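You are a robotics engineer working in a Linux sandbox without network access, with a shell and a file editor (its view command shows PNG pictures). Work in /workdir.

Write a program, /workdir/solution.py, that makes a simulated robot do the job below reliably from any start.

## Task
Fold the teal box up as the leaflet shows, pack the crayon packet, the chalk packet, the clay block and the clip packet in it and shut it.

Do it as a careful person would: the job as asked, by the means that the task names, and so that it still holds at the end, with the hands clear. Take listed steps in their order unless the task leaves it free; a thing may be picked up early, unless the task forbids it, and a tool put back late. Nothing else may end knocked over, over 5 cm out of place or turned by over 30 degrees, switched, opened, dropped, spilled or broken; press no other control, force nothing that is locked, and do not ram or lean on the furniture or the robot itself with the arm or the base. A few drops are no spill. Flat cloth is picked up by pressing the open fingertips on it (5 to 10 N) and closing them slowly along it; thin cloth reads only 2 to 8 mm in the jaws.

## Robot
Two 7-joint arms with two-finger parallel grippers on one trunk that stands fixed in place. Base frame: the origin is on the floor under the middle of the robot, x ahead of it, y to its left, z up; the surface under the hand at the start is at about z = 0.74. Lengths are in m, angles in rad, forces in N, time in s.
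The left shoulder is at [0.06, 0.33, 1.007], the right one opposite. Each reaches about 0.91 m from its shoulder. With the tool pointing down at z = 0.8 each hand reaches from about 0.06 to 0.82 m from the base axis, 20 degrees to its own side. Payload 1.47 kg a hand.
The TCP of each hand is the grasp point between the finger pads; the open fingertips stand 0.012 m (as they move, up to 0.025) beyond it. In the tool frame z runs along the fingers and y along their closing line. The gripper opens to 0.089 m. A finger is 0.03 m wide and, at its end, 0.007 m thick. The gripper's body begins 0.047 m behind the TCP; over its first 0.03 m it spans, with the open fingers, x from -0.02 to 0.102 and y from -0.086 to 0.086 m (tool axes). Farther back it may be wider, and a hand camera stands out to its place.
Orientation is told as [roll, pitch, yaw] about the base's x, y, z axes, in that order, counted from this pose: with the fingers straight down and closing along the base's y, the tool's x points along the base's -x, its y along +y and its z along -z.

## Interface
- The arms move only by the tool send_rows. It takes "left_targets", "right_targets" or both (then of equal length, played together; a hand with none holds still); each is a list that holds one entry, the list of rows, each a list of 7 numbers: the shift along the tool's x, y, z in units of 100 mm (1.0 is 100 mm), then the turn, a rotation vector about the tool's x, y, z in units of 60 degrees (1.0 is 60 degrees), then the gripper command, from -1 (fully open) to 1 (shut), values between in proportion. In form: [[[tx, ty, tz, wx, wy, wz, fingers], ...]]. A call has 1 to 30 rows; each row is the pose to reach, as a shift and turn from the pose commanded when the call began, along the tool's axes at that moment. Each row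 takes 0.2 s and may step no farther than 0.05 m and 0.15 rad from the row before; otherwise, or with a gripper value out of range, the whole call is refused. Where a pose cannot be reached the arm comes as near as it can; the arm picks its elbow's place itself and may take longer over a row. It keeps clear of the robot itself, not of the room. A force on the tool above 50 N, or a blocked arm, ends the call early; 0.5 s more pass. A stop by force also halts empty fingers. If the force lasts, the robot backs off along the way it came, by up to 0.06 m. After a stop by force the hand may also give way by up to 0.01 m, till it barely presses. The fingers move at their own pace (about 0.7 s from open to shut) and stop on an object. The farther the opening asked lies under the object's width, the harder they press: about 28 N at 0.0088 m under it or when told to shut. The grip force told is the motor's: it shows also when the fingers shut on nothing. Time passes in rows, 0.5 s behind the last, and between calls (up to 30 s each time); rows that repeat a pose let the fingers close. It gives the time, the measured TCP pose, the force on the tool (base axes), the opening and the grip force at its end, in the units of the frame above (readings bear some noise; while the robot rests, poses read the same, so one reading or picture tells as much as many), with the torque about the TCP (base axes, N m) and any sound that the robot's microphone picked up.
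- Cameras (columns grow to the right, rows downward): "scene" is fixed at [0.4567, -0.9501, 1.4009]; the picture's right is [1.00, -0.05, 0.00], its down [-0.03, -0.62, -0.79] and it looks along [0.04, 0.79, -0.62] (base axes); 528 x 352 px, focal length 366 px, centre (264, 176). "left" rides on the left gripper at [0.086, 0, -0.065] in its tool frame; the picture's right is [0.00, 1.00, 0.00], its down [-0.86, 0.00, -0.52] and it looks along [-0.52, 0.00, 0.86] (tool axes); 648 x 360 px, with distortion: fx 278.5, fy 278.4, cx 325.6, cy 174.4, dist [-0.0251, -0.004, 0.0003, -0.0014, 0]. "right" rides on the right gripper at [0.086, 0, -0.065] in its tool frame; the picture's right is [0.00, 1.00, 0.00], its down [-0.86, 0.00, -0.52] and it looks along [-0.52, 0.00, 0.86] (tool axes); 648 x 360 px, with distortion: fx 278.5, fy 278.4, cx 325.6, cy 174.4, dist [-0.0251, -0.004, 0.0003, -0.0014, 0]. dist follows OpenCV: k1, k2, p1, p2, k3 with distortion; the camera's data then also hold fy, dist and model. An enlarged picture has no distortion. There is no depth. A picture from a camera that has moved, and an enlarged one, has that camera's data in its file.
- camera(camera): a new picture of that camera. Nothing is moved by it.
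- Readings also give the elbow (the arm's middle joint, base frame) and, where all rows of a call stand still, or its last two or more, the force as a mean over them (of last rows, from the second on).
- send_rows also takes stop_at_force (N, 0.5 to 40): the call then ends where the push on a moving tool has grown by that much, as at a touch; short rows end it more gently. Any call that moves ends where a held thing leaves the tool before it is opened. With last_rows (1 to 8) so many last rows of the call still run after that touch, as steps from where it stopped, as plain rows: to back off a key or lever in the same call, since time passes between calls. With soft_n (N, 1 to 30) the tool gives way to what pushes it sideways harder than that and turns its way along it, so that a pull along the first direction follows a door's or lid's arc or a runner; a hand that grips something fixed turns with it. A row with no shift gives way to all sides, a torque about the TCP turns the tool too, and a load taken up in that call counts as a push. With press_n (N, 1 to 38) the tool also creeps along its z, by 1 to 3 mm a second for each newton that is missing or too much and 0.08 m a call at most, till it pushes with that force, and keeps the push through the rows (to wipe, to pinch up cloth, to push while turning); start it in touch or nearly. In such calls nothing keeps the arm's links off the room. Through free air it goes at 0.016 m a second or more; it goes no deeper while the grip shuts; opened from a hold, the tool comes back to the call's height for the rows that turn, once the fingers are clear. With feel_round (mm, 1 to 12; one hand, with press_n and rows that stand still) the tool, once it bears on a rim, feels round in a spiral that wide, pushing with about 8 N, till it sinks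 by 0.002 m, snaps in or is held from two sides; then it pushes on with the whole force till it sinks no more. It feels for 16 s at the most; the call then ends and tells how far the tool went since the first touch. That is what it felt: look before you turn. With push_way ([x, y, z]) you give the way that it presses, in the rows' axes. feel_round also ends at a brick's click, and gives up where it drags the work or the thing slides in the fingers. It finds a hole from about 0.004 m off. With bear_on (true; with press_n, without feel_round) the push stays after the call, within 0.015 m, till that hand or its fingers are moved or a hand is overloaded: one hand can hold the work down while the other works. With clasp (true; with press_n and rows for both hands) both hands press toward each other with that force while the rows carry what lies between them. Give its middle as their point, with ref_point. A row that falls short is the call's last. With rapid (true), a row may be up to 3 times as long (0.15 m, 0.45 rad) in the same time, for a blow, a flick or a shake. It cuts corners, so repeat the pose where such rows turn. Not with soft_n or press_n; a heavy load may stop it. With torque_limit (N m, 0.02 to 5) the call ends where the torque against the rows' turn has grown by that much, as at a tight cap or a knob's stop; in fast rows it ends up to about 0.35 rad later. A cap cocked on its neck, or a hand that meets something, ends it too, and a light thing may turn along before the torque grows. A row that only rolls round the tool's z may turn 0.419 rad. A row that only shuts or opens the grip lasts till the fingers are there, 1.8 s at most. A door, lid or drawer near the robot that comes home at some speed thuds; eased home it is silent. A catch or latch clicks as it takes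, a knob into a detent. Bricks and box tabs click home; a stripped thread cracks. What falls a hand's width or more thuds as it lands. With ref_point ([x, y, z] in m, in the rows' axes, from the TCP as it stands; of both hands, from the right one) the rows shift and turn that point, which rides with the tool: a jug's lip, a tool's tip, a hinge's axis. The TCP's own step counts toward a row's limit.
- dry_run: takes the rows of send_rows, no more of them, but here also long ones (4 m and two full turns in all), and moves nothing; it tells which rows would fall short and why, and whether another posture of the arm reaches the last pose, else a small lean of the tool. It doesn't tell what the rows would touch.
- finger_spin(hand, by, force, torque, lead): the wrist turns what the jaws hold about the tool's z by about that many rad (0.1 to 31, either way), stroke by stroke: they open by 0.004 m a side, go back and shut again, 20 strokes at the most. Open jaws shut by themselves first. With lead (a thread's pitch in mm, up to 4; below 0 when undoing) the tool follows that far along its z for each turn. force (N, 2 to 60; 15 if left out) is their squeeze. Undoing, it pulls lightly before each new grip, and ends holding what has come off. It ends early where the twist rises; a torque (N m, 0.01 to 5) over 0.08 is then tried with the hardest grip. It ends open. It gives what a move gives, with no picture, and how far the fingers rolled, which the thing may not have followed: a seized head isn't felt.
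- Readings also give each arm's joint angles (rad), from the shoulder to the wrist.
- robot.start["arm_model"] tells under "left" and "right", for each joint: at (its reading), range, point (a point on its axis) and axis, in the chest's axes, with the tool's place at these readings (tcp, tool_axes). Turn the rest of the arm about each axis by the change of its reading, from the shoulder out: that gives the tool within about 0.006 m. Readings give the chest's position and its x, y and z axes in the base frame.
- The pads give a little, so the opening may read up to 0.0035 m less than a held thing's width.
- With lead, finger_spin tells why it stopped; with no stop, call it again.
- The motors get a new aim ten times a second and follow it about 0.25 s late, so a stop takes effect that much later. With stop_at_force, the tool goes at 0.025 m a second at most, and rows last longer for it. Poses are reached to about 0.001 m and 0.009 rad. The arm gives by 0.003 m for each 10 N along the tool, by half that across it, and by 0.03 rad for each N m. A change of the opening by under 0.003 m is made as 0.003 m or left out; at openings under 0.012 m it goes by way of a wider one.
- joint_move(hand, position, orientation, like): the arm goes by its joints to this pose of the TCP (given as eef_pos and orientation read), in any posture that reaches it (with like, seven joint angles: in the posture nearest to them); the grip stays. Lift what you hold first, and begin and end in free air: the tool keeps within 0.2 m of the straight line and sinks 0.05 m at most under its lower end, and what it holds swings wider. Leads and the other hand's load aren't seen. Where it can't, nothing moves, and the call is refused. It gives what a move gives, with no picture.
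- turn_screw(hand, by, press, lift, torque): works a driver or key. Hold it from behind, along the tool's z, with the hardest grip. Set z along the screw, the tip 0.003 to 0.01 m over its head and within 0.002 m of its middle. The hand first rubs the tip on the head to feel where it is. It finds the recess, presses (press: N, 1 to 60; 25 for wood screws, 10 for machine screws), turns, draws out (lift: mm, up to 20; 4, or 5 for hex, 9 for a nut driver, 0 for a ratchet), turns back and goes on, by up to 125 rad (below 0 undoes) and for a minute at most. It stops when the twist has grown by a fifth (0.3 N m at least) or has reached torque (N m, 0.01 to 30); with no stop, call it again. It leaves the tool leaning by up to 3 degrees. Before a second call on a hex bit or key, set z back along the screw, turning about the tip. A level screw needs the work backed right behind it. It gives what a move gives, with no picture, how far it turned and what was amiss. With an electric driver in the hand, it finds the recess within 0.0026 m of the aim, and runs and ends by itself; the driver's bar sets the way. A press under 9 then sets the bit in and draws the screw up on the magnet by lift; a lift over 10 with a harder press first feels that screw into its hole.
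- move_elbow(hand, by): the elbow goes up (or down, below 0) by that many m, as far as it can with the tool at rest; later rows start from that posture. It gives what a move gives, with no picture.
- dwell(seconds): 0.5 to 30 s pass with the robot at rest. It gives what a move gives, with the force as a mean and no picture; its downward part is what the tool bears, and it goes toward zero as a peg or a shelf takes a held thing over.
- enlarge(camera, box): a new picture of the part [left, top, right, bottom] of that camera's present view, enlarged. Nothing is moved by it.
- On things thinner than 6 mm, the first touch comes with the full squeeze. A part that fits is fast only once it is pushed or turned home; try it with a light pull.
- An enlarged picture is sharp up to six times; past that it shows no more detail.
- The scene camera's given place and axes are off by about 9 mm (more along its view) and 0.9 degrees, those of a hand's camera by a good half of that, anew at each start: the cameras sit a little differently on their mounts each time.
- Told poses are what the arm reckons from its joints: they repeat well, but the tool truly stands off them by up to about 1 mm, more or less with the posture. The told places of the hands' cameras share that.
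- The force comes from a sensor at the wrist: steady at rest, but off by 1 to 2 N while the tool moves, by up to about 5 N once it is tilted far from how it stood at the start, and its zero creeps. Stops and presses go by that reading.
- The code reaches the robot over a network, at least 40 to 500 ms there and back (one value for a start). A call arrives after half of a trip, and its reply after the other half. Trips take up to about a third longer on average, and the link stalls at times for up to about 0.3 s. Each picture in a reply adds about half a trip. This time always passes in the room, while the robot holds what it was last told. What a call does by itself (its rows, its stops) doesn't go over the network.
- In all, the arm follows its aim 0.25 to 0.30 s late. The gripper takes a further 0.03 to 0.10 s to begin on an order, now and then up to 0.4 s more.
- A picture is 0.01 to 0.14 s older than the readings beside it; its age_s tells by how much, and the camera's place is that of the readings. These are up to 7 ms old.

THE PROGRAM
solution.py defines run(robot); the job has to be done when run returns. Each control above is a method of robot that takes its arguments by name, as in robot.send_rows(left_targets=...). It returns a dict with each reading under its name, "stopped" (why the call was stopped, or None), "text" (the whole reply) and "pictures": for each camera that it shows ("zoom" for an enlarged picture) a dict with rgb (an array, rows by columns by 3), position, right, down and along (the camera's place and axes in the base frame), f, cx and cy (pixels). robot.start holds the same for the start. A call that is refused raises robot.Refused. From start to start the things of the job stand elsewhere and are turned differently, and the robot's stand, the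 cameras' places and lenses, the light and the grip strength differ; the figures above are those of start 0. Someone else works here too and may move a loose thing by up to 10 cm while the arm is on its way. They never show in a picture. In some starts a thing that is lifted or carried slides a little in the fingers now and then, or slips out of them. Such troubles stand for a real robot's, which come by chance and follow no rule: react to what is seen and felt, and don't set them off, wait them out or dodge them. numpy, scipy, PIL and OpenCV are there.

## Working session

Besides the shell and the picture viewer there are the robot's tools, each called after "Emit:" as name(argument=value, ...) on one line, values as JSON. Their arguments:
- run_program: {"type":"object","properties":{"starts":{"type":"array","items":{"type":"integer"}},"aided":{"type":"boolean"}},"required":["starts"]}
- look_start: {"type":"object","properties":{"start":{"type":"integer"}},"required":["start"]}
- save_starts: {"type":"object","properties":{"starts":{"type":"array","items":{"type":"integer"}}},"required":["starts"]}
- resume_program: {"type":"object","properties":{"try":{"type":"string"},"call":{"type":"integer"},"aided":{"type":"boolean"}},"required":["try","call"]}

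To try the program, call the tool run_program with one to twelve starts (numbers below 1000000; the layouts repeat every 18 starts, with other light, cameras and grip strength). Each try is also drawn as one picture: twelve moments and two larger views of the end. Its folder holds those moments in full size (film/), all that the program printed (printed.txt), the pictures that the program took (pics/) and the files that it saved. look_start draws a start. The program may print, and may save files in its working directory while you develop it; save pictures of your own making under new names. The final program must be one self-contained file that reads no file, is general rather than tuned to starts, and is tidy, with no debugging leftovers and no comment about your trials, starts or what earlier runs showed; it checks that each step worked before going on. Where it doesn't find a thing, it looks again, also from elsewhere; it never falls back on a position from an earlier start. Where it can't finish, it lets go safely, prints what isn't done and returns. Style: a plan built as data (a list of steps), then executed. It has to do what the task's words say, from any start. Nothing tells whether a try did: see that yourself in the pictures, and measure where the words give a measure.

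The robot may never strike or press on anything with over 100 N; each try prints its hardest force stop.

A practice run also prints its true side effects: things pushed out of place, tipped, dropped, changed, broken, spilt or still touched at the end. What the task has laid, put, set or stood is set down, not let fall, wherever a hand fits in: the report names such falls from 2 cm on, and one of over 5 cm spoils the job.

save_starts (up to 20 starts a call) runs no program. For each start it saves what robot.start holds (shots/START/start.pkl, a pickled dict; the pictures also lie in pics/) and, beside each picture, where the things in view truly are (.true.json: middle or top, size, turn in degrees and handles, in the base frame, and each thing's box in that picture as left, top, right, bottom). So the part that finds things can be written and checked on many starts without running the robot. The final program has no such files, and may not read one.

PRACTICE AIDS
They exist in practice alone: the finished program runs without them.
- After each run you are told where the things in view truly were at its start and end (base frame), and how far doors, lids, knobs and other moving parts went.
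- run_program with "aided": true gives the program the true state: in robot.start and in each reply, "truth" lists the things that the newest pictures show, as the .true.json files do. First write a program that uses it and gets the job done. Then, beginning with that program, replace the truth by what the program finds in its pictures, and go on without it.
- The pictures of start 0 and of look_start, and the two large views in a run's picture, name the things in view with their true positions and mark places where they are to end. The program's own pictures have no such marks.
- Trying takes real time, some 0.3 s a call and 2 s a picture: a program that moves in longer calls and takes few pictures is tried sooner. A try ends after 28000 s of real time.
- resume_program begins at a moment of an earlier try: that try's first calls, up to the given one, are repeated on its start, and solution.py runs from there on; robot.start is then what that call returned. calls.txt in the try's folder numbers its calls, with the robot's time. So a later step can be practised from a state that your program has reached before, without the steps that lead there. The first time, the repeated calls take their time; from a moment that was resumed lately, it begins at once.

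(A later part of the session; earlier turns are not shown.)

```bash
cd /workdir && cat src/d_job.py
```

```text
# ---------------------------------------------------------------- the job

Hold = namedtuple("Hold", "hand spot lean width camera", defaults=(30, None))
Crease = namedtuple("Crease", "prise_at lift_at push_at camera push rest lean dwell")
# The outline that has to be clear; points (u, v, limit) that must not lie too far from the left
# shoulder or too near to the right one; and how far the box may be turned.
Room = namedtuple("Room", "outline left_reaches right_reaches most_yaw")

CREASES = {
    "right side": Crease(50, 50, -20, -V, 162, 83, 12, 8),
    "left side": Crease(50, 50, -20, -V, 164, 83, 12, 8),
    "left wing": Crease(-215, -262, -262, -V, 168, 86, 12, 5),
    "right wing": Crease(-215, -262, -262, -V, 167, 86, 12, 5),
    "flap": Crease(0, 0, 0, U, 121, 55, 20, 3),
}
ROOM_FOR_FRONT = Room([(30, 232), (110, 218), (195, 150), (195, -150), (155, -290), (95, -361), (-95, -361),
                       (-155, -290), (-195, -150), (-195, 150), (-110, 218), (-30, 232)],
                      [(0, 50, 690)], [(-200, 50, 225), (-160, 0, 215), (-110, -135, 215)], 8)
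ROOM_FOR_WING = Room([(120, 110), (150, 60), (195, -170), (195, -300), (95, -361), (-95, -361), (-155, -290),
                      (-120, 110)], [(-45, -180, 770)], [(0, -200, 200)], 12)
ROOM_FOR_LID = Room([(120, 110), (150, 60), (130, -300), (95, -390), (-95, -390), (-195, -300), (-195, -170),
                     (-120, 110)], [(48, -38, 690), (50, -175, 800), (0, -180, 770)],
                    [(-190, -262, 232), (-152, -215, 225)], 16)
OVERVIEW = {"left": (480, 230, 1090), "right": (460, -230, 1090)}
CALIBRATION = {"right": ((V, (0, -150, 170)), (U, (0, -20, 150)), (-V, (0, -170, 170))),
               "left": ((V, (0, 190, 170)), (-V, (-20, 120, 190)), (U, (-20, 110, 150)))}
FRONT = ("front wall", "wall top", "inner wall")
FRONT_STATES = {"rolled": (90, 85, 94), "raised": (42, 24, 3), "sprung": (51, 56, 38), "bent": (45, 45, 15),
                "curled": (0, 25, 8), "prised": (0, 12, 0), "flat": (0, 0, 0)}
BACK = ("back wall", "lid")
BACK_STATES = {"raised": (41, 6), "low": (33, 6), "high": (49, 8), "sagged": (22, 6), "lifted": (13, 6),
               "flat": (0, 0)}
LID_STATES = {"shut": (89, 92), "ajar": (85, 80), "gaping": (70, 60), "sprung": (50, 45), "pushed": (48, 25),
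              "raised": (41, 6)}
MISMATCH_LIMIT = 1100
CARRY = 70


class Job:
    def __init__(self, robot):
        self.robot, self.arms = robot, Arms(robot)
        self.mounts = {hand: Mount() for hand in HANDS}
        self.box = None
        self.states = []    # how the panels being folded may have come to stand
        self.doubt = {}     # how far the panels' angles may be off
        self.table = self.room = self.home = None
        self.held = self.carried = None
        self.push = {}
        self.placings = dict.fromkeys(PACKETS.values(), 0)
        self.finger_room = dict.fromkeys(PACKETS.values(), 19)

    def at(self, axes, point, anchor=(0, 0, 0)):
        """The tool pose that brings the tool's `anchor` to a point of the box frame."""
        return self.box.pose @ frame(axes, np.asarray(point, float) - axes @ anchor)

    def way(self, direction):
        return self.box.pose[:3, :3] @ direction

    def in_box(self, points):
        return carry(np.linalg.inv(self.box.pose), points)

    def follow(self, hand, path, **options):
        if not self.arms.move(hand, path, **options):
            raise Failed(f"the {hand} hand was stopped: {self.arms.reply['stopped'] or 'out of reach'}")

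    def has_card(self, hand):
        return 1 < self.arms.width(hand) < 6

    @property
    def lid_is_up(self):
        return self.box.angles["back wall"] > 10

    # ------------------------------------------------------------ looking

    def view(self, hand):
        return View(self.robot.camera(camera=hand)["pictures"][hand], self.mounts[hand])

    def overview(self, hand, shift=(0, 0, 0)):
        self.arms.travel(hand, frame(aim(U, -31 * U), np.add(OVERVIEW[hand], shift)), OPEN, height=300)
        return self.view(hand)

    def lookout(self, hand, hold=None):
        """A pose at the hand's own end of the box, from where it sees the box."""
        hold = hold or self.held
        if hand == "left":
            return self.at(aim(U, 20 * V), (75, 135, 200))
        if self.lid_is_up:
            return self.at(aim(-V), (0, -260, 260))
        return self.at(aim(-V), (0, min(-170, hold.spot[1] - 160) if hold else -170, 170))

    def stand_by(self, *hands):
        self.station({hand: (self.lookout(hand), OPEN) for hand in hands})

    def station(self, goals):
        """Takes the hands to their poses and openings; the one that makes way for the other goes first."""
        def leeway(hand):
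            return np.linalg.norm(goals[hand][0][:2, 3] - self.arms.aimed[OTHER[hand]][:2, 3])

        for hand in sorted(goals, key=leeway, reverse=True):
            height = min(goals[hand][0][2, 3] - TABLE, 260 if hand == "right" else 170)
            self.arms.settle(hand, *goals[hand], height=max(height, 110))

    def begin(self, names, states):
        """Notes which panels are about to be folded, and how they may come to stand."""
        self.states = [dict(zip(names, state)) for state in states]
        self.doubt.update(dict.fromkeys(names, 10))

    def finish(self, doubt):
        for name in self.states[0]:
            self.doubt[name] = doubt
        self.doubt = {name: value for name, value in self.doubt.items() if value}
        self.states = []

    def fit(self, box, view, slack):
        guesses = [box, *map(box.folded, self.states)]
        if self.states:
            box = guesses[np.argmin([mismatch(guess, view) + 15 * index for index, guess in enumerate(guesses)])]
        return fit_box(box, [view], self.doubt, (slack, slack / 2, slack / 4, 3), slack)

    def search(self, view, yaws):
        box = search_box(self.box and self.box.angles, view, yaws)
        return box and self.fit(box, view, 30)

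    def fits(self, box, view, leeway=1):
        return box is not None and box.error < 1.5 * leeway and mismatch(box, view) < MISMATCH_LIMIT * leeway

    def sees_box(self, view):
        """Brings the box up to date from a picture, if that shows it well enough."""
        box = self.fit(self.box, view, 16)
        if not self.fits(box, view):
            box = self.search(view, self.box.place[2] + np.arange(-40, 41, 10))
            if not self.fits(box, view):
                return False
        self.box = box
        return True

    def look(self, hand, expected=()):
        """Looks at the box; `expected` are the angles that the panels being folded should have now."""
        if expected:
            self.box.angles.update(zip(self.states[0], expected))
        if not self.sees_box(self.view(hand)):
            raise Failed("the box does not look as expected")

    def check_home(self):
        if self.box.distance(self.home) > 35:
            raise Failed("the box has left its place")

    def find_box(self):
        """Finds the box from above, wherever it lies. Gives the overviews, by hand."""
        yaws = self.box.place[2] + np.arange(-45, 46, 15) if self.table else np.arange(0, 360, 15)
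        for shift in ((0, 0, 0), (50, 80, 30), (-50, -100, 30)):
            views = {hand: self.overview(hand, shift) for hand in HANDS}
            for view in (views["right"], views["left"]):
                box = self.search(view, yaws)
                if self.fits(box, view, leeway=3):
                    self.box = box
                    return views
        raise Failed("the box was not found")

    def survey(self):
        """Finds the blank, and from it how each camera sits on its hand."""
        self.mounts = {hand: Mount() for hand in HANDS}
        overviews, places = self.find_box(), {}
        for hand, spots in CALIBRATION.items():
            views = [overviews[hand]]
            for camera, point in spots:
                self.arms.travel(hand, frame(aim(camera), carry(self.box.pose, point)), OPEN)
                views.append(self.view(hand))
            box = fit_box(self.box, views, {}, (20, 10, 5, 3, 3), mount=self.mounts[hand])
            if not all(self.fits(box, view) for view in views):
                raise Failed("the pictures of the blank do not agree")
            self.box, places[hand] = box, box.place
        if self.box.distance(places["right"]) > 12:
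            raise Failed("the cameras do not agree")
        for hand in HANDS:
            self.mounts[hand].in_room[:2] = (places[OTHER[hand]] - places[hand])[:2] / 2
        self.table = TableMap(overviews.values(), self.box)

    # ------------------------------------------------------------ holding and sliding

    def bearing_on(self, hold, height):
        """The pose that has the holding fingers' lowest corner `height` above the table."""
        axes = aim(-hold.lean if hold.camera is None else hold.camera, hold.lean)
        return self.at(axes, (*hold.spot, height), flank(axes, hold.lean, hold.width))

    def hold(self, hold):
        """Presses the card to the table with one hand, and takes the other to where it can watch."""
        if hold is self.held:
            return
        self.release()
        hand, watcher = hold.hand, OTHER[hold.hand]

        def check_place():
            planned = self.box.place
            self.look(watcher)
            self.check_home()
            if self.box.distance(planned) > 15:
                raise Failed("the box has moved")

        self.station({watcher: (self.lookout(watcher, hold), OPEN), hand: (self.bearing_on(hold, 70), hold.width)})
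        check_place()
        free = self.bearing_on(hold, 8)
        self.follow(hand, [(free, hold.width)], speed=60, stop_at_force=8)
        unloaded = self.arms.force(hand)[2]
        # The arm yields away from its shoulder under load, so it presses slightly toward it.
        down = -Z - 0.4 * unit((free[:3, 3] - SHOULDER[hand]) * (1, 1, 0))
        touching = shifted(free, -5 * Z)
        self.arms.pressing[hand] = (free, free)
        self.held = hold
        self.follow(hand, [(touching, hold.width), (shifted(touching, 8 * down), hold.width)], speed=25, rest=2)
        force = self.arms.force(hand)[2] - unloaded
        pressed = shifted(touching, (8 + np.clip((30 - force) / max(force / 7, 1.1), 0, 19)) * down)
        self.follow(hand, [(pressed, hold.width)], speed=25, rest=2)
        self.arms.pressing[hand] = (free, pressed)
        if self.arms.force(hand)[2] - unloaded < 15:
            raise Failed("the holding hand does not press")
        check_place()

    def release(self):
        self.held = None
        for hand in list(self.arms.pressing):
            free, _ = self.arms.pressing.pop(hand)
            opening = self.arms.opening[hand]
            self.arms.move(hand, [(free, opening), (shifted(free, 65 * Z), opening)], speed=80)

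    def make_room(self, room):
        """Moves the box to where the hands have room around it and can reach it."""
        self.room = room
        self.release()
        goal = self.table.best_place(room)
        for tolerance in (2, 3, 5, 8, 12, 16):
            self.stand_by(*HANDS)
            self.look("right")
            trouble = self.table.trouble(np.array([self.box.place, goal]), room)
            if trouble[0] < trouble[1] + tolerance or self.box.distance(goal) < 2 + tolerance:
                self.home = self.box.place
                return
            if self.box.angles["front wall"] > 80:
                self.tow(goal)
            else:
                self.drag(goal)
        raise Failed("the box does not slide into place")

    def slide(self, hands, goal, overshoot, speed):
        """Moves the hands as if they were fixed to the box while it goes to the goal."""
        start = self.box.place
        step = np.append(goal[:2] - start[:2], wrapped(goal[2] - start[2]))
        parts = np.linspace(0, 1 + overshoot, 2 + int(self.box.distance(goal) / 20))[1:]
        moves = [table_frame(*start + part * step) @ np.linalg.inv(self.box.pose) for part in parts]
        self.arms.move_both({hand: [(move @ self.arms.aimed[hand], self.arms.opening[hand]) for move in moves]
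                             for hand in hands}, speed=speed, rest=1)
        self.box = Box(start + step, self.box.angles)

    def drag(self, goal):
        """Drags the card under the fingertips of both hands; it lags a little, for it follows only friction."""
        front = 170 if self.box.angles["front wall"] < 10 else 20
        back = next((v for v in (-320, -280, -230) if carry(self.box.pose, v * V)[0] > self.table.edge + 45), -170)

        def fingertips(height):
            return {hand: [(self.at(aim(camera), (0, v, height), tip(60)), 60)]
                    for hand, camera, v in (("left", U, front), ("right", -V, back))}

        self.station({hand: path[0] for hand, path in fingertips(70).items()})
        if not self.arms.move_both(fingertips(8), speed=60, stop_at_force=8):
            raise Failed("a hand landed on something")
        self.arms.move_both(fingertips(-2), speed=30)
        self.slide(HANDS, goal, 0.08 + 4 / self.box.distance(goal), speed=25)
        self.arms.move_both(fingertips(70), speed=120)

    def tow(self, goal):
        """Takes the box by its front wall and slides it."""
        hand = "left"

        def astride(height, width):
            return [(self.at(aim(U), (0, 83.5, height), tip(10)), width)]

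        self.arms.travel(hand, *astride(70, 40)[0])
        self.follow(hand, astride(32, 40), speed=60, stop_at_force=5)
        if not 5 < self.arms.grip(hand, 0) < 15:
            raise Failed("the front wall was missed")
        self.slide([hand], goal, 0, speed=50)
        self.arms.grip(hand, 36)
        self.arms.nudge(hand, 50 * Z, speed=100)

    # ------------------------------------------------------------ folding

    def prise(self, hand, edge, outward, camera, arc, force, width, away):
        """Presses a finger pad against a flat panel's edge, lifts the edge along the arc and lets it go."""
        axes = aim(camera, 6 * outward)
        finger = pad(axes, outward, width)
        self.arms.travel(hand, self.at(axes, edge + 6 * outward + 12 * Z, finger), width)
        beside = self.at(axes, edge + 6 * outward - 3 * Z, finger)
        self.follow(hand, [(beside, width)], speed=25, rest=1, stop_at_force=30)
        on_table = shifted(beside, (self.arms.pose(hand)[2, 3] - beside[2, 3] - 0.3) * Z)
        start = shifted(on_table, self.way(-8 * outward))
        self.follow(hand, [(on_table, width), (start, width)], speed=25)
        path = [(shifted(start, self.way(inward * -outward + up * Z)), width) for inward, up in arc]
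        self.follow(hand, path, wait=7, press_n=force, push_way=list(start[:3, :3].T @ self.way(-outward)))
        overrun = (path[-1][0][:3, 3] - self.arms.pose(hand)[:3, 3]) @ self.way(outward)
        if overrun > 25:
            raise Failed("the edge slipped off the finger")
        self.arms.nudge(hand, self.way(away), speed=80, rest=1)
        self.arms.recount(hand)

    def crease(self, name):
        """Folds a side, a wing or the flap so far over that it springs back to where it belongs."""
        hand, panel, crease = "right", PANELS[name], CREASES[name]
        outward, length = panel.outward, panel.length
        across = 1 - np.abs(outward) - Z
        hinge = panel.hinge * np.abs(outward)
        axes = aim(crease.camera, crease.lean * outward)

        def touch(angle, extra=(0, 0, 0)):
            """The pad lifts the panel's edge first; past upright its tip pushes on the panel's back."""
            along = np.interp(angle, (45, 120), (crease.lift_at, crease.push_at))
            back = hinge + along * across + CARD / 2 * (Z + raised(outward, angle - 90))
            edge = back + length * raised(outward, angle)
            if angle < 90 - crease.lean:
                point = edge + axes[:, 2] * min(14, edge[2] - 4)
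            else:
                point = edge - 14 * raised(outward, angle)
            return self.at(axes, point + extra, pad(axes, outward, 30)), 30

        def sweep(first, last):
            return [touch(angle) for angle in np.linspace(first, last, int(abs(last - first) / 12) + 2)]

        def bypass():
            """Goes round the holding hand."""
            if across[1]:
                point = hinge + (length + 5) * outward + 130 * Z + min(-130, self.held.spot[1] - 120) * V
                self.arms.travel(hand, self.at(aim(crease.camera), point), 44)

        self.begin([name], [[angle] for angle in sorted(range(0, 121, 10), key=lambda a: abs(a - crease.rest))])
        if self.box.angles[name] < crease.rest:
            bypass()
            start = max(18, self.box.angles[name])
            if self.box.angles[name] < 18:
                angles = np.radians([1.5, 3.5, 6, 9, 13, 17, 22, 27, 32, 37, 42])
                arc = zip(length * (1 - np.cos(angles)), length * np.sin(angles))
                self.prise(hand, hinge + crease.prise_at * across + length * outward, outward, crease.camera,
                           arc, 14, 44, 28 * outward - 10 * Z)
                self.follow(hand, [touch(start, 9 * outward)], speed=80)
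            else:
                self.arms.travel(hand, touch(start, 12 * outward)[0], 30)
            for ear in (child for child in PANELS if PANELS[child].parent == name):
                self.box.angles[ear], self.doubt[ear] = -16, 15
            push, end = self.push.get(name, crease.push), crease.rest - 10
            self.follow(hand, sweep(start, push), speed=80, rest=1)
            self.arms.dwell(crease.dwell)
            self.follow(hand, sweep(push, end) + [touch(end, 45 * Z)], speed=100)
            bypass()
            self.stand_by(hand)
            self.look(hand, [crease.rest + 4])
            lack = crease.rest - self.box.angles[name]
            if lack > 0:
                if lack < 20:
                    self.push[name] = min(push + 1.2 * (lack + 1), crease.push + 12)
                raise Failed(f"the {name} stands at only {self.box.angles[name]:.0f} degrees")
        self.finish(doubt=2)

    def twist_ear(self, name):
        """Takes an ear by its upper edge and turns it about its hinge, well past square."""
        hand, ear = "right", PANELS[name]
        outward = PANELS[ear.parent].outward
        sense = np.cross(outward, ear.outward)[2]
        axes = aim(-sense * V, 2 * outward)

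        def grasp(angle, width, height=29):
            swing = turn(-axes[:, 2], sense * angle)
            return self.at(swing @ axes, ear.hinge - height * axes[:, 2] + 52 * swing @ ear.outward, tip(0)), width

        self.begin([name], [[angle] for angle in range(-40, 91, 10)])
        start = max(self.box.angles[name], -20)
        self.arms.travel(hand, grasp(start, 56, 66)[0], 56)
        self.follow(hand, [grasp(start, 56)], speed=80, stop_at_force=8)
        self.follow(hand, [grasp(start, 0)], rest=3)
        if not self.has_card(hand):
            raise Failed(f"the {name} was missed")
        self.follow(hand, [grasp(angle, 0) for angle in np.linspace(start, 150, 23)], rest=25)
        kept = self.has_card(hand)
        self.follow(hand, [grasp(angle, 0) for angle in np.linspace(150, 90, 9)[1:]])
        self.follow(hand, [grasp(90, 24)], rest=1)
        self.follow(hand, [grasp(90, 24, 72)], speed=100)
        self.stand_by(hand)
        self.look(hand, [85])
        if self.box.angles[name] < 60 or not kept:
            raise Failed(f"the {name} did not fold in")
        self.box.angles[name] = 87
        self.finish(doubt=0)

    def raise_front(self):
        """Curls the inner wall up, takes it between the fingers and pulls the front wall up by it."""
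        hand, hinge = "left", PANELS["front wall"].hinge

        def grasp(angle, lean, width=0, height=31):
            point = hinge + 53.1 * raised(V, angle) + (height - 2.5 * min(1, angle / 30)) * raised(V, 90 - lean)
            return self.at(aim(U, lean * V), point, tip(0)), width

        self.begin(FRONT, FRONT_STATES.values())
        if self.box.angles["front wall"] > 25:
            return
        if self.box.angles["wall top"] < 9:
            heights = np.array([1.5, 3, 5, *range(8, 53, 4)])
            self.prise(hand, 196.5 * V, V, U, zip(0.0085 * heights ** 2, heights), 15, 36, 42 * V - 25 * Z)
        axes = aim(U, 15 * V)
        curl = [(self.at(axes, (0, v, z), pad(axes, V, 36)), 36)
                for v, z in ((206, 22), (203, 3), (192, 3), (187, 7), (181, 19), (171, 30), (159, 38), (149, 41))]
        self.arms.travel(hand, *curl[0], height=25 if self.box.angles["wall top"] < 9 else 110)
        self.follow(hand, curl[1:], speed=60, rest=1)
        self.follow(hand, [grasp(0, 15, 24, 40), grasp(0, 15, 16), grasp(0, 15)], rest=3)
        if not self.has_card(hand):
            raise Failed("the inner wall was missed")
        self.follow(hand, [grasp(angle, 15 - angle / 6) for angle in np.linspace(0, 90, 13)], speed=80, rest=5)
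        self.follow(hand, [grasp(angle, 0) for angle in (80, 70, 60, 52)] + [grasp(52, 0, 30)], speed=80, rest=3)
        self.arms.nudge(hand, 45 * Z, speed=100)
        self.stand_by(hand)
        self.look(hand, FRONT_STATES["raised"])
        if self.box.angles["front wall"] < 25:
            raise Failed("the front wall did not come up")

    def roll_front(self):
        """Pushes the front wall upright, rolls the inner wall down inside it and clicks its tabs home."""
        hand = "left"

        def stroke(*waypoints):
            return [(self.at(aim(U, lean * V), (0, v, z), pad(aim(U, lean * V), -V, width)), width)
                    for v, z, width, lean in waypoints]

        self.begin(FRONT, FRONT_STATES.values())
        if self.box.angles["front wall"] < 80:
            self.arms.clicks = 0
            self.arms.travel(hand, *stroke((185, 58, 0, 25))[0])
            self.follow(hand, stroke((150, 58, 0, 25)), speed=80)
            self.follow(hand, stroke((125, 60, 0, 25), (105, 66, 0, 25), (85, 70, 0, 28), (70, 72, 0, 30),
                                     (68, 72, 45, 30), (50, 67, 45, 30), (44, 57, 48, 22), (41, 46, 50, 15),
                                     (43, 33, 48, 10), (48, 21, 43, 5), (54, 11, 37, 0), (59, 5, 32, 0)),
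                        speed=40, rest=1)
            for pinch in ((65, 5, 25, 0), (72, 6, 18, 0), (82, 8, 0, 0), (85, 12, 0, 0), (87, 16, 0, 0),
                          (89, 20, 0, 0)):
                self.follow(hand, stroke(pinch), speed=50, rest=2)
                if self.arms.width(hand) < 13:
                    break
            self.follow(hand, stroke((68, 14, 30, 0)), speed=80, rest=1)
            self.follow(hand, stroke((68, 80, 30, 0)), speed=80)
            self.stand_by(hand)
            self.look(hand, FRONT_STATES["rolled"])
            if self.box.angles["front wall"] < 80:
                raise Failed("the inner wall sprang back")
        self.arms.travel(hand, self.at(aim(V), (0, 82, 64), tip(60)), 60, height=100)
        for height in (52, 46, 42):
            self.follow(hand, [(self.at(aim(V), (0, 82, height), tip(60)), 60)], speed=30, rest=2)
            if height < 50 and self.arms.clicks >= 2:
                break
        self.arms.nudge(hand, 40 * Z, speed=80)
        self.stand_by(hand)
        self.look(hand, FRONT_STATES["rolled"])
        if not self.arms.clicks or self.box.angles["front wall"] < 80:
            raise Failed("the tabs did not click home")
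        self.box.angles.update(zip(FRONT, FRONT_STATES["rolled"]))
        self.finish(doubt=0)

    @staticmethod
    def on_lid(angle, reach):
        """A point on the lid's outer face; the back wall takes up the first 90 degrees of `angle`."""
        return (PANELS["back wall"].hinge + 53.1 * raised(-V, min(angle, 90)) + reach * raised(-V, angle)
                + CARD / 2 * raised(-V, angle - 90))

    def raise_back(self):
        """Lifts lid and back wall by the flap, then pushes them upright to crease the back wall."""
        hand, pusher = "right", aim(-V, -25 * V)

        def grasp(angle, width=0, height=18):
            axes = aim(U, (angle - 20) * V)
            point = PANELS["back wall"].hinge + 215.5 * raised(-V, angle) - height * axes[:, 2]
            return self.at(axes, point, tip(0)), width

        def push(angle, extra=(0, 0, 0)):
            point = self.on_lid(angle, 162.5) + 28 * pusher[:, 2] if angle < 65 else self.on_lid(angle, 134.5)
            return self.at(pusher, point + extra, flank(pusher, V, 50)), 50

        self.begin(BACK, BACK_STATES.values())
        if not self.lid_is_up:
            self.arms.travel(hand, grasp(0, 46, 58)[0], 46)
            self.follow(hand, [grasp(0, 46)], speed=80, stop_at_force=8)
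            self.follow(hand, [grasp(0)], rest=3)
            if not self.has_card(hand):
                raise Failed("the flap was missed")
            self.follow(hand, [grasp(angle) for angle in np.linspace(0, 62, 11)], speed=120, rest=1)
            self.follow(hand, [grasp(angle) for angle in (50, 40, 30)] + [grasp(30, 50)], speed=100, rest=1)
            self.follow(hand, [grasp(30, 50, 65)], speed=100)
            self.box.angles.update(zip(BACK, BACK_STATES["lifted"]))
        start = self.box.angles["back wall"] + self.box.angles["lid"] - 2
        self.arms.travel(hand, push(start, -35 * V)[0], 50, height=220)
        self.follow(hand, [push(angle) for angle in np.linspace(start, 105, 13)], speed=120, rest=8)
        self.follow(hand, [push(angle) for angle in np.linspace(105, 40, 10)] + [push(40, -30 * V)], speed=150)
        self.release()
        self.stand_by(*HANDS)
        self.look("left", BACK_STATES["raised"])
        if self.box.angles["back wall"] < 25:
            raise Failed("the back wall did not stay up")
        self.finish(doubt=5)
```

```bash
cd /workdir && cat src/c_arms.py && cat p2.py && cat build.py && cat lg.sh
```

```text
# ---------------------------------------------------------------- arms

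EASY_PLACE = {"left": (580, 220, 1080), "right": (540, -380, 1080)}
EASY_POSTURE = (0.5, 0.25, -0.45, 1.8, 0.2, 1.1, 0.0)


class Arms:
    """Turns paths of (pose, opening) into rows, and keeps the poses that the robot counts from."""

    def __init__(self, robot):
        self.robot = robot
        self.reply = robot.start
        self.aimed = {hand: self.pose(hand) for hand in HANDS}
        self.opening = {hand: min(OPEN, self.width(hand)) for hand in HANDS}
        self.pressing = {}
        self.clicks = 0

    def pose(self, hand):
        axes = Rotation.from_euler("xyz", self.reply[hand + "_orientation"]).as_matrix()
        return frame(axes @ np.diag([-1.0, 1.0, -1.0]), 1000 * np.array(self.reply[hand + "_eef_pos"]))

    def width(self, hand):
        return 1000 * self.reply[hand + "_gripper_width"]

    def force(self, hand):
        return np.array(self.reply.get(hand + "_mean force", self.reply[hand + "_contact_force"]))

    def dwell(self, seconds):
        self.reply = self.robot.dwell(seconds=seconds)

    def move(self, hand, path, **options):
        return self.move_both({hand: path}, **options)

    def nudge(self, hand, step, **options):
        return self.move(hand, [(shifted(self.aimed[hand], step), self.opening[hand])], **options)

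    def grip(self, hand, opening):
        self.move(hand, [(self.aimed[hand], opening)], rest=3)
        return self.width(hand)

    def move_both(self, paths, speed=200, wait=0, rest=0, chances=5, **options):
        """Follows the paths side by side. Tells whether they were followed to their ends."""
        last = {hand: (self.aimed[hand], self.opening[hand]) for hand in paths}
        rows = [last] * wait
        for waypoints in zip(*paths.values()):
            goal = dict(zip(paths, waypoints))
            count = max(self._row_count(last[hand][0], goal[hand][0], speed) for hand in paths)
            rows += [{hand: self._between(last[hand], goal[hand], (i + 1) / count) for hand in paths}
                     for i in range(count)]
            last = goal
        return self._play(rows + [last] * rest, chances, options)

    @staticmethod
    def _row_count(start, end, speed):
        angle = Rotation.from_matrix(start[:3, :3].T @ end[:3, :3]).magnitude()
        distance = np.linalg.norm(end[:3, 3] - start[:3, 3])
        return max(1, int(np.ceil(max(distance / (0.2 * speed), angle / 0.145) - 1e-6)))

    @staticmethod
    def _between(start, end, part):
        (first, first_width), (second, second_width) = start, end
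        swing = Rotation.from_matrix(first[:3, :3].T @ second[:3, :3]).as_rotvec()
        axes = first[:3, :3] @ Rotation.from_rotvec(swing * part).as_matrix()
        return (frame(axes, first[:3, 3] + part * (second[:3, 3] - first[:3, 3])),
                first_width + part * (second_width - first_width))

    def _row(self, hand, pose, opening):
        step = np.linalg.inv(self.aimed[hand]) @ pose
        swing = Rotation.from_matrix(step[:3, :3]).as_rotvec(degrees=True)
        return [float(x) for x in (*step[:3, 3] / 100, *swing / 60, np.clip(1 - 2 * opening / OPEN, -1, 1))]

    def _play(self, rows, chances, options):
        count = 1
        while count < min(30, len(rows)):
            if max(np.linalg.norm(self._row(hand, *goal)[3:6]) for hand, goal in rows[count].items()) > 2.8:
                break
            count += 1
        targets = {hand + "_targets": [[self._row(hand, *row[hand]) for row in rows[:count]]] for hand in rows[0]}
        self.reply = reply = self.robot.send_rows(**targets, **options)
        self.clicks += sum(line.count("click") for line in reply["text"].splitlines() if "heard" in line)
        short = re.search(r"(left|right) hand out of reach.*?row (\d+)", reply["text"])
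        if reply["stopped"]:
            found = re.search(r"row (\d+)", reply["stopped"])
            count = min(int(found.group(1)), count) - 1 if found else 0
            if not self._after_stop(rows[count]):
                return False
        else:
            count = min(int(short.group(2)), count) if short else count
            for hand, (pose, opening) in rows[count - 1].items():
                self.aimed[hand] = self.pose(hand) if short and short.group(1) == hand else pose
                self.opening[hand] = opening
                if "press_n" in options:
                    self.recount(hand)
        if count == len(rows):
            return True
        chances -= bool(reply["stopped"] or short)
        rest = {hand: [row[hand] for row in rows[count:]] for hand in rows[0]}
        return chances >= 0 and self.move_both(rest, speed=240, chances=chances, **options)

    def _after_stop(self, row):
        """Both hands now count from where they stand, so a holding hand has to press again.

        Tells whether the path may go on, as it may when card slipped off the fingers or jolted the holding hand.
        """
        reply = self.reply
        self.aimed = {hand: self.pose(hand) for hand in HANDS}
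        self.opening.update({hand: opening for hand, (_, opening) in row.items()})
        holders = [hand for hand in self.pressing if hand not in row]
        for hand in holders:
            self.move(hand, [(self.pressing[hand][1], self.opening[hand])], speed=40)
        self.reply = reply
        return any(words in reply["stopped"] for words in ["held thing", *(f"({hand} hand)" for hand in holders)])

    def _swing(self, hand, goal):
        """The turn about the vertical to the goal's bearing that keeps the last joint in range."""
        start = self.aimed[hand]
        swing = unaim(goal[:3, :3])[0] - unaim(start[:3, :3])[0]
        arm_swing = bearing(goal[:3, 3] - SHOULDER[hand]) - bearing(start[:3, 3] - SHOULDER[hand])
        joint = np.degrees(self.reply[hand + "_joint angles"][6])
        sense = 1 if hand == "left" else -1
        return min(swing + 360 * np.arange(-2, 3), key=lambda s: abs(joint + sense * (s - arm_swing)))

    def travel(self, hand, goal, opening, height=120, speed=230):
        """Goes up to `height` above the table, across, and down to the goal."""
        start = self.aimed[hand]
        (first, first_lean), (_, lean) = unaim(start[:3, :3]), unaim(goal[:3, :3])
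        swing = self._swing(hand, goal)
        here, there = (np.append(pose[:2, 3], max(pose[2, 3], TABLE + height)) for pose in (start, goal))
        angle = np.hypot(swing, np.linalg.norm(lean - first_lean))
        count = int(max(np.linalg.norm(there - here) / (0.19 * speed), angle / 7.8)) + 1
        path = [(frame(start[:3, :3], here), self.opening[hand])] if here[2] > start[2, 3] else []
        for part in np.arange(1, count + 1) / count:
            axes = aim(heading(first + part * swing), first_lean + part * (lean - first_lean))
            path.append((frame(axes, here + part * (there - here)), opening))
        if not self.move(hand, path + [(goal, opening)], speed=speed):
            raise Failed(f"the {hand} hand did not get through")
        if self.recount(hand):
            self.move(hand, [(goal, opening)], speed=60)

    def is_wound_up(self, hand):
        """Whether the wrist has flipped over or a joint has wandered toward its end; both cost reach."""
        joints = np.degrees(self.reply[hand + "_joint angles"])
        leaning_back = joints[1] < -15 and joints[0] > 80
        return joints[5] < -20 or leaning_back or np.abs(joints[[0, 2, 4]]).max() > 115

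    def settle(self, hand, goal, opening, height=120):
        """Travels to the goal, and comes there anew if the arm is wound up."""
        self.travel(hand, goal, opening, height)
        if self.is_wound_up(hand):
            self.unwind(hand)
            self.travel(hand, goal, opening, height)

    def unwind(self, hand):
        """Takes the arm into an easy posture, high above the table."""
        start, opening = self.aimed[hand], self.opening[hand]
        roll = np.degrees(self.reply[hand + "_joint angles"][6]) / (4 if hand == "left" else -4)
        axes = start[:3, :3] @ turn(Z, roll)
        above = np.append(start[:2, 3], max(start[2, 3], TABLE + 200))
        self.move(hand, [(frame(axes, above), opening), (frame(axes, EASY_PLACE[hand]), opening)])
        self.reply = self.robot.joint_move(hand=hand, position=[x / 1000 for x in EASY_PLACE[hand]],
                                           orientation=[0.0, 0.0, np.pi], like=list(EASY_POSTURE))
        self.aimed[hand] = self.pose(hand)

    def recount(self, hand):
        """Counts from where the hand stands if that is off its aim. Tells whether it was."""
        aimed, pose = self.aimed[hand], self.pose(hand)
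        if Rotation.from_matrix(aimed[:3, :3].T @ pose[:3, :3]).magnitude() > 0.04:
            self.aimed[hand] = pose
        elif np.linalg.norm(pose[:3, 3] - aimed[:3, 3]) > 2.2:
            self.aimed[hand] = frame(aimed[:3, :3], pose[:3, 3])
        return self.aimed[hand] is not aimed


_follow = Job.follow
def _each(job, hand, path, **kw):
    for p in path: _follow(job, hand, [p], **kw)
Job.follow = _each
"""build.py [final] | build.py FIRST LAST [RUN]  -> solution.py"""
import sys,json,glob,re
parts=[open('/workdir/src/'+f).read().strip('\n') for f in('a_base.py','b_vision.py','b2_table.py','c_arms.py','d_job.py','e_pack.py')]
src='\n\n\n'.join(parts[:5])+'\n\n'+parts[5]+'\n'
if sys.argv[1]!='final':
    first,last=int(sys.argv[1]),int(sys.argv[2]); state=None
    if len(sys.argv)>3:
        d=glob.glob(f'/workdir/runs/{sys.argv[3]}')[0]
        i,t,state=[s for s in map(json.loads,open(d+'/states.txt')) if s[0]==first][-1]
        calls=[l for l in open(d+'/calls.txt')]
        print('state time',t); 
        for l in calls:
            m=re.findall(r'(\d+\.\d+) s',l) or re.findall(r'(\d+\.\d+)',l)
            if m and abs(float(m[0])-t)<0.35: print(l.strip()[:100])
    src+=open('/workdir/dev.py').read().replace('__FIRST__',str(first)).replace('__LAST__',str(last)).replace('__STATE__',repr(state)).replace('__FILE__','True')
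open('/workdir/solution.py','w').write(src)
import os
if os.environ.get('PROBE'): open('/workdir/solution.py','a').write('\n'+open(os.environ['PROBE']).read())
#!/bin/bash
# lg.sh RUN [FROM TO]: short log, or the full log between two times
if [ -z "$2" ]; then grep -E "FAILED|UNWIND|BADLOOK|out of reach|50 N|short" runs/$1/log.txt | cut -c1-150; grep STEP runs/$1/log.txt | awk '{printf "%s@%s ", $3, $1}'; echo
else awk -v a=$2 -v b=$3 '$1>=a && $1<=b' runs/$1/log.txt | grep -vE "_go_on|held thing|release:" | cut -c1-150; fi
```

Emit:
resume_program(try="058_start36", call=166, aided=true)

```text
start 36: the program ran to its end; ended at 800 s after 266 calls; force stops 0; side effects: none; picture: runs/059_start36/film.png
truly, at the start (base frame, m): teal box middle [0.462, -0.216, 0.741], turned -157.0 degrees; crayon packet middle [0.578, 0.161, 0.757], turned -88.0 degrees; teal box inside top [0.462, -0.217, 0.743], turned -157.0 degrees; chalk packet middle [0.58, 0.071, 0.759], turned -88.0 degrees; clay block middle [0.708, 0.165, 0.758], turned -88.0 degrees; clip packet middle [0.71, 0.075, 0.758], turned -88.0 degrees; teal box left back ear middle [0.623, -0.27, 0.741], turned to 0.0 degrees (shut 90.0, open 0.0); teal box back wall middle [0.505, -0.32, 0.741], turned to -0.0 degrees (shut 90.0, open 0.0); teal box left side middle [0.58, -0.166, 0.741], turned to 0.0 degrees (shut 90.0, open 0.0); box leaflet middle [0.798, -0.257, 0.873], turned -77.0 degrees; teal box left lid wing middle [0.656, -0.378, 0.741], turned to 0.0 degrees (shut 90.0, open 0.0); teal box lid middle [0.547, -0.42, 0.741], turned to 0.0 degrees (shut 90.0, open 0.0); teal box left front ear middle [0.536, -0.063, 0.741], turned to -0.0 degrees (shut 90.0, open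 0.0); teal box front wall middle [0.418, -0.111, 0.741], turned to -0.0 degrees (shut 90.0, open 0.0); teal box right back ear middle [0.387, -0.369, 0.741], turned to 0.0 degrees (shut 90.0, open 0.0); order board middle [0.644, 0.118, 0.744], turned -88.0 degrees
truly, at the end (base frame, m): teal box middle [0.465, -0.205, 0.741], turned -173.0 degrees; crayon packet middle [0.578, 0.161, 0.757], turned -88.0 degrees; teal box inside top [0.466, -0.207, 0.743], turned -173.0 degrees; chalk packet middle [0.58, 0.071, 0.759], turned -88.0 degrees; clay block middle [0.708, 0.165, 0.758], turned -88.0 degrees; clip packet middle [0.71, 0.075, 0.758], turned -88.0 degrees; teal box left back ear middle [0.55, -0.28, 0.771], turned to 87.1 degrees (shut 90.0, open 0.0); teal box right back ear middle [0.403, -0.299, 0.77], turned to 87.2 degrees (shut 90.0, open 0.0); teal box back wall middle [0.48, -0.318, 0.742], turned to 0.1 degrees (shut 90.0, open 0.0); teal box left side middle [0.568, -0.192, 0.768], turned to 84.7 degrees (shut 90.0, open 0.0); teal box right side middle [0.363, -0.218, 0.768], turned to 86.6 degrees (shut 90.0, open 0.0); teal box inner wall middle [0.452, -0.103, 0.804], turned to 47.1 degrees (shut 90.0, open 0.0); teal box left front ear middle [0.529, -0.112, 0.771], turned to 87.6 degrees (shut 90.0, open 0.0); teal box right front ear middle [0.381, -0.131, 0.77], turned to 87.5 degrees (shut 90.0, open 0.0); teal box front wall middle [0.452, -0.101, 0.761], turned to 47.1 degrees (shut 90.0, open 0.0); teal box wall top middle [0.45, -0.084, 0.784], turned to 45.2 degrees (shut 90.0, open 0.0)
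truly, parts that move: teal box left back ear turns from 90 (shut) to 0 (open) degrees: 0 at the start, -17.4 to 150 on the way, 87.1 at the end; teal box back wall turns from 90 (shut) to 0 (open) degrees: -0 at the start, -0.1 to 1.4 on the way, 0.1 at the end; teal box left side turns from 90 (shut) to 0 (open) degrees: 0 at the start, 0 to 142.5 on the way, 84.7 at the end; teal box left lid wing turns from 90 (shut) to 0 (open) degrees: 0 at the start, 0 to 0.1 on the way, 0.1 at the end; teal box lid turns from 90 (shut) to 0 (open) degrees: 0 at the start, -0.5 to 0 on the way, -0.1 at the end; teal box left front ear turns from 90 (shut) to 0 (open) degrees: -0 at the start, -17.4 to 149.9 on the way, 87.6 at the end; teal box front wall turns from 90 (shut) to 0 (open) degrees: -0 at the start, -0.1 to 91.6 on the way, 47.1 at the end; teal box right back ear turns from 90 (shut) to 0 (open) degrees: 0 at the start, -25.9 to 150.1 on the way, 87.2 at the end
Could not roll the inner wall down: the inner wall sprang back
Could not roll the inner wall down: the inner wall sprang back
Could not roll the inner wall down: the box does not look as expected
Could not roll the inner wall down: the inner wall sprang back
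Could not roll the inner wall down: the inner wall sprang back
Could not roll the inner wall down: the inner wall sprang back
Not done: roll the inner wall down
```

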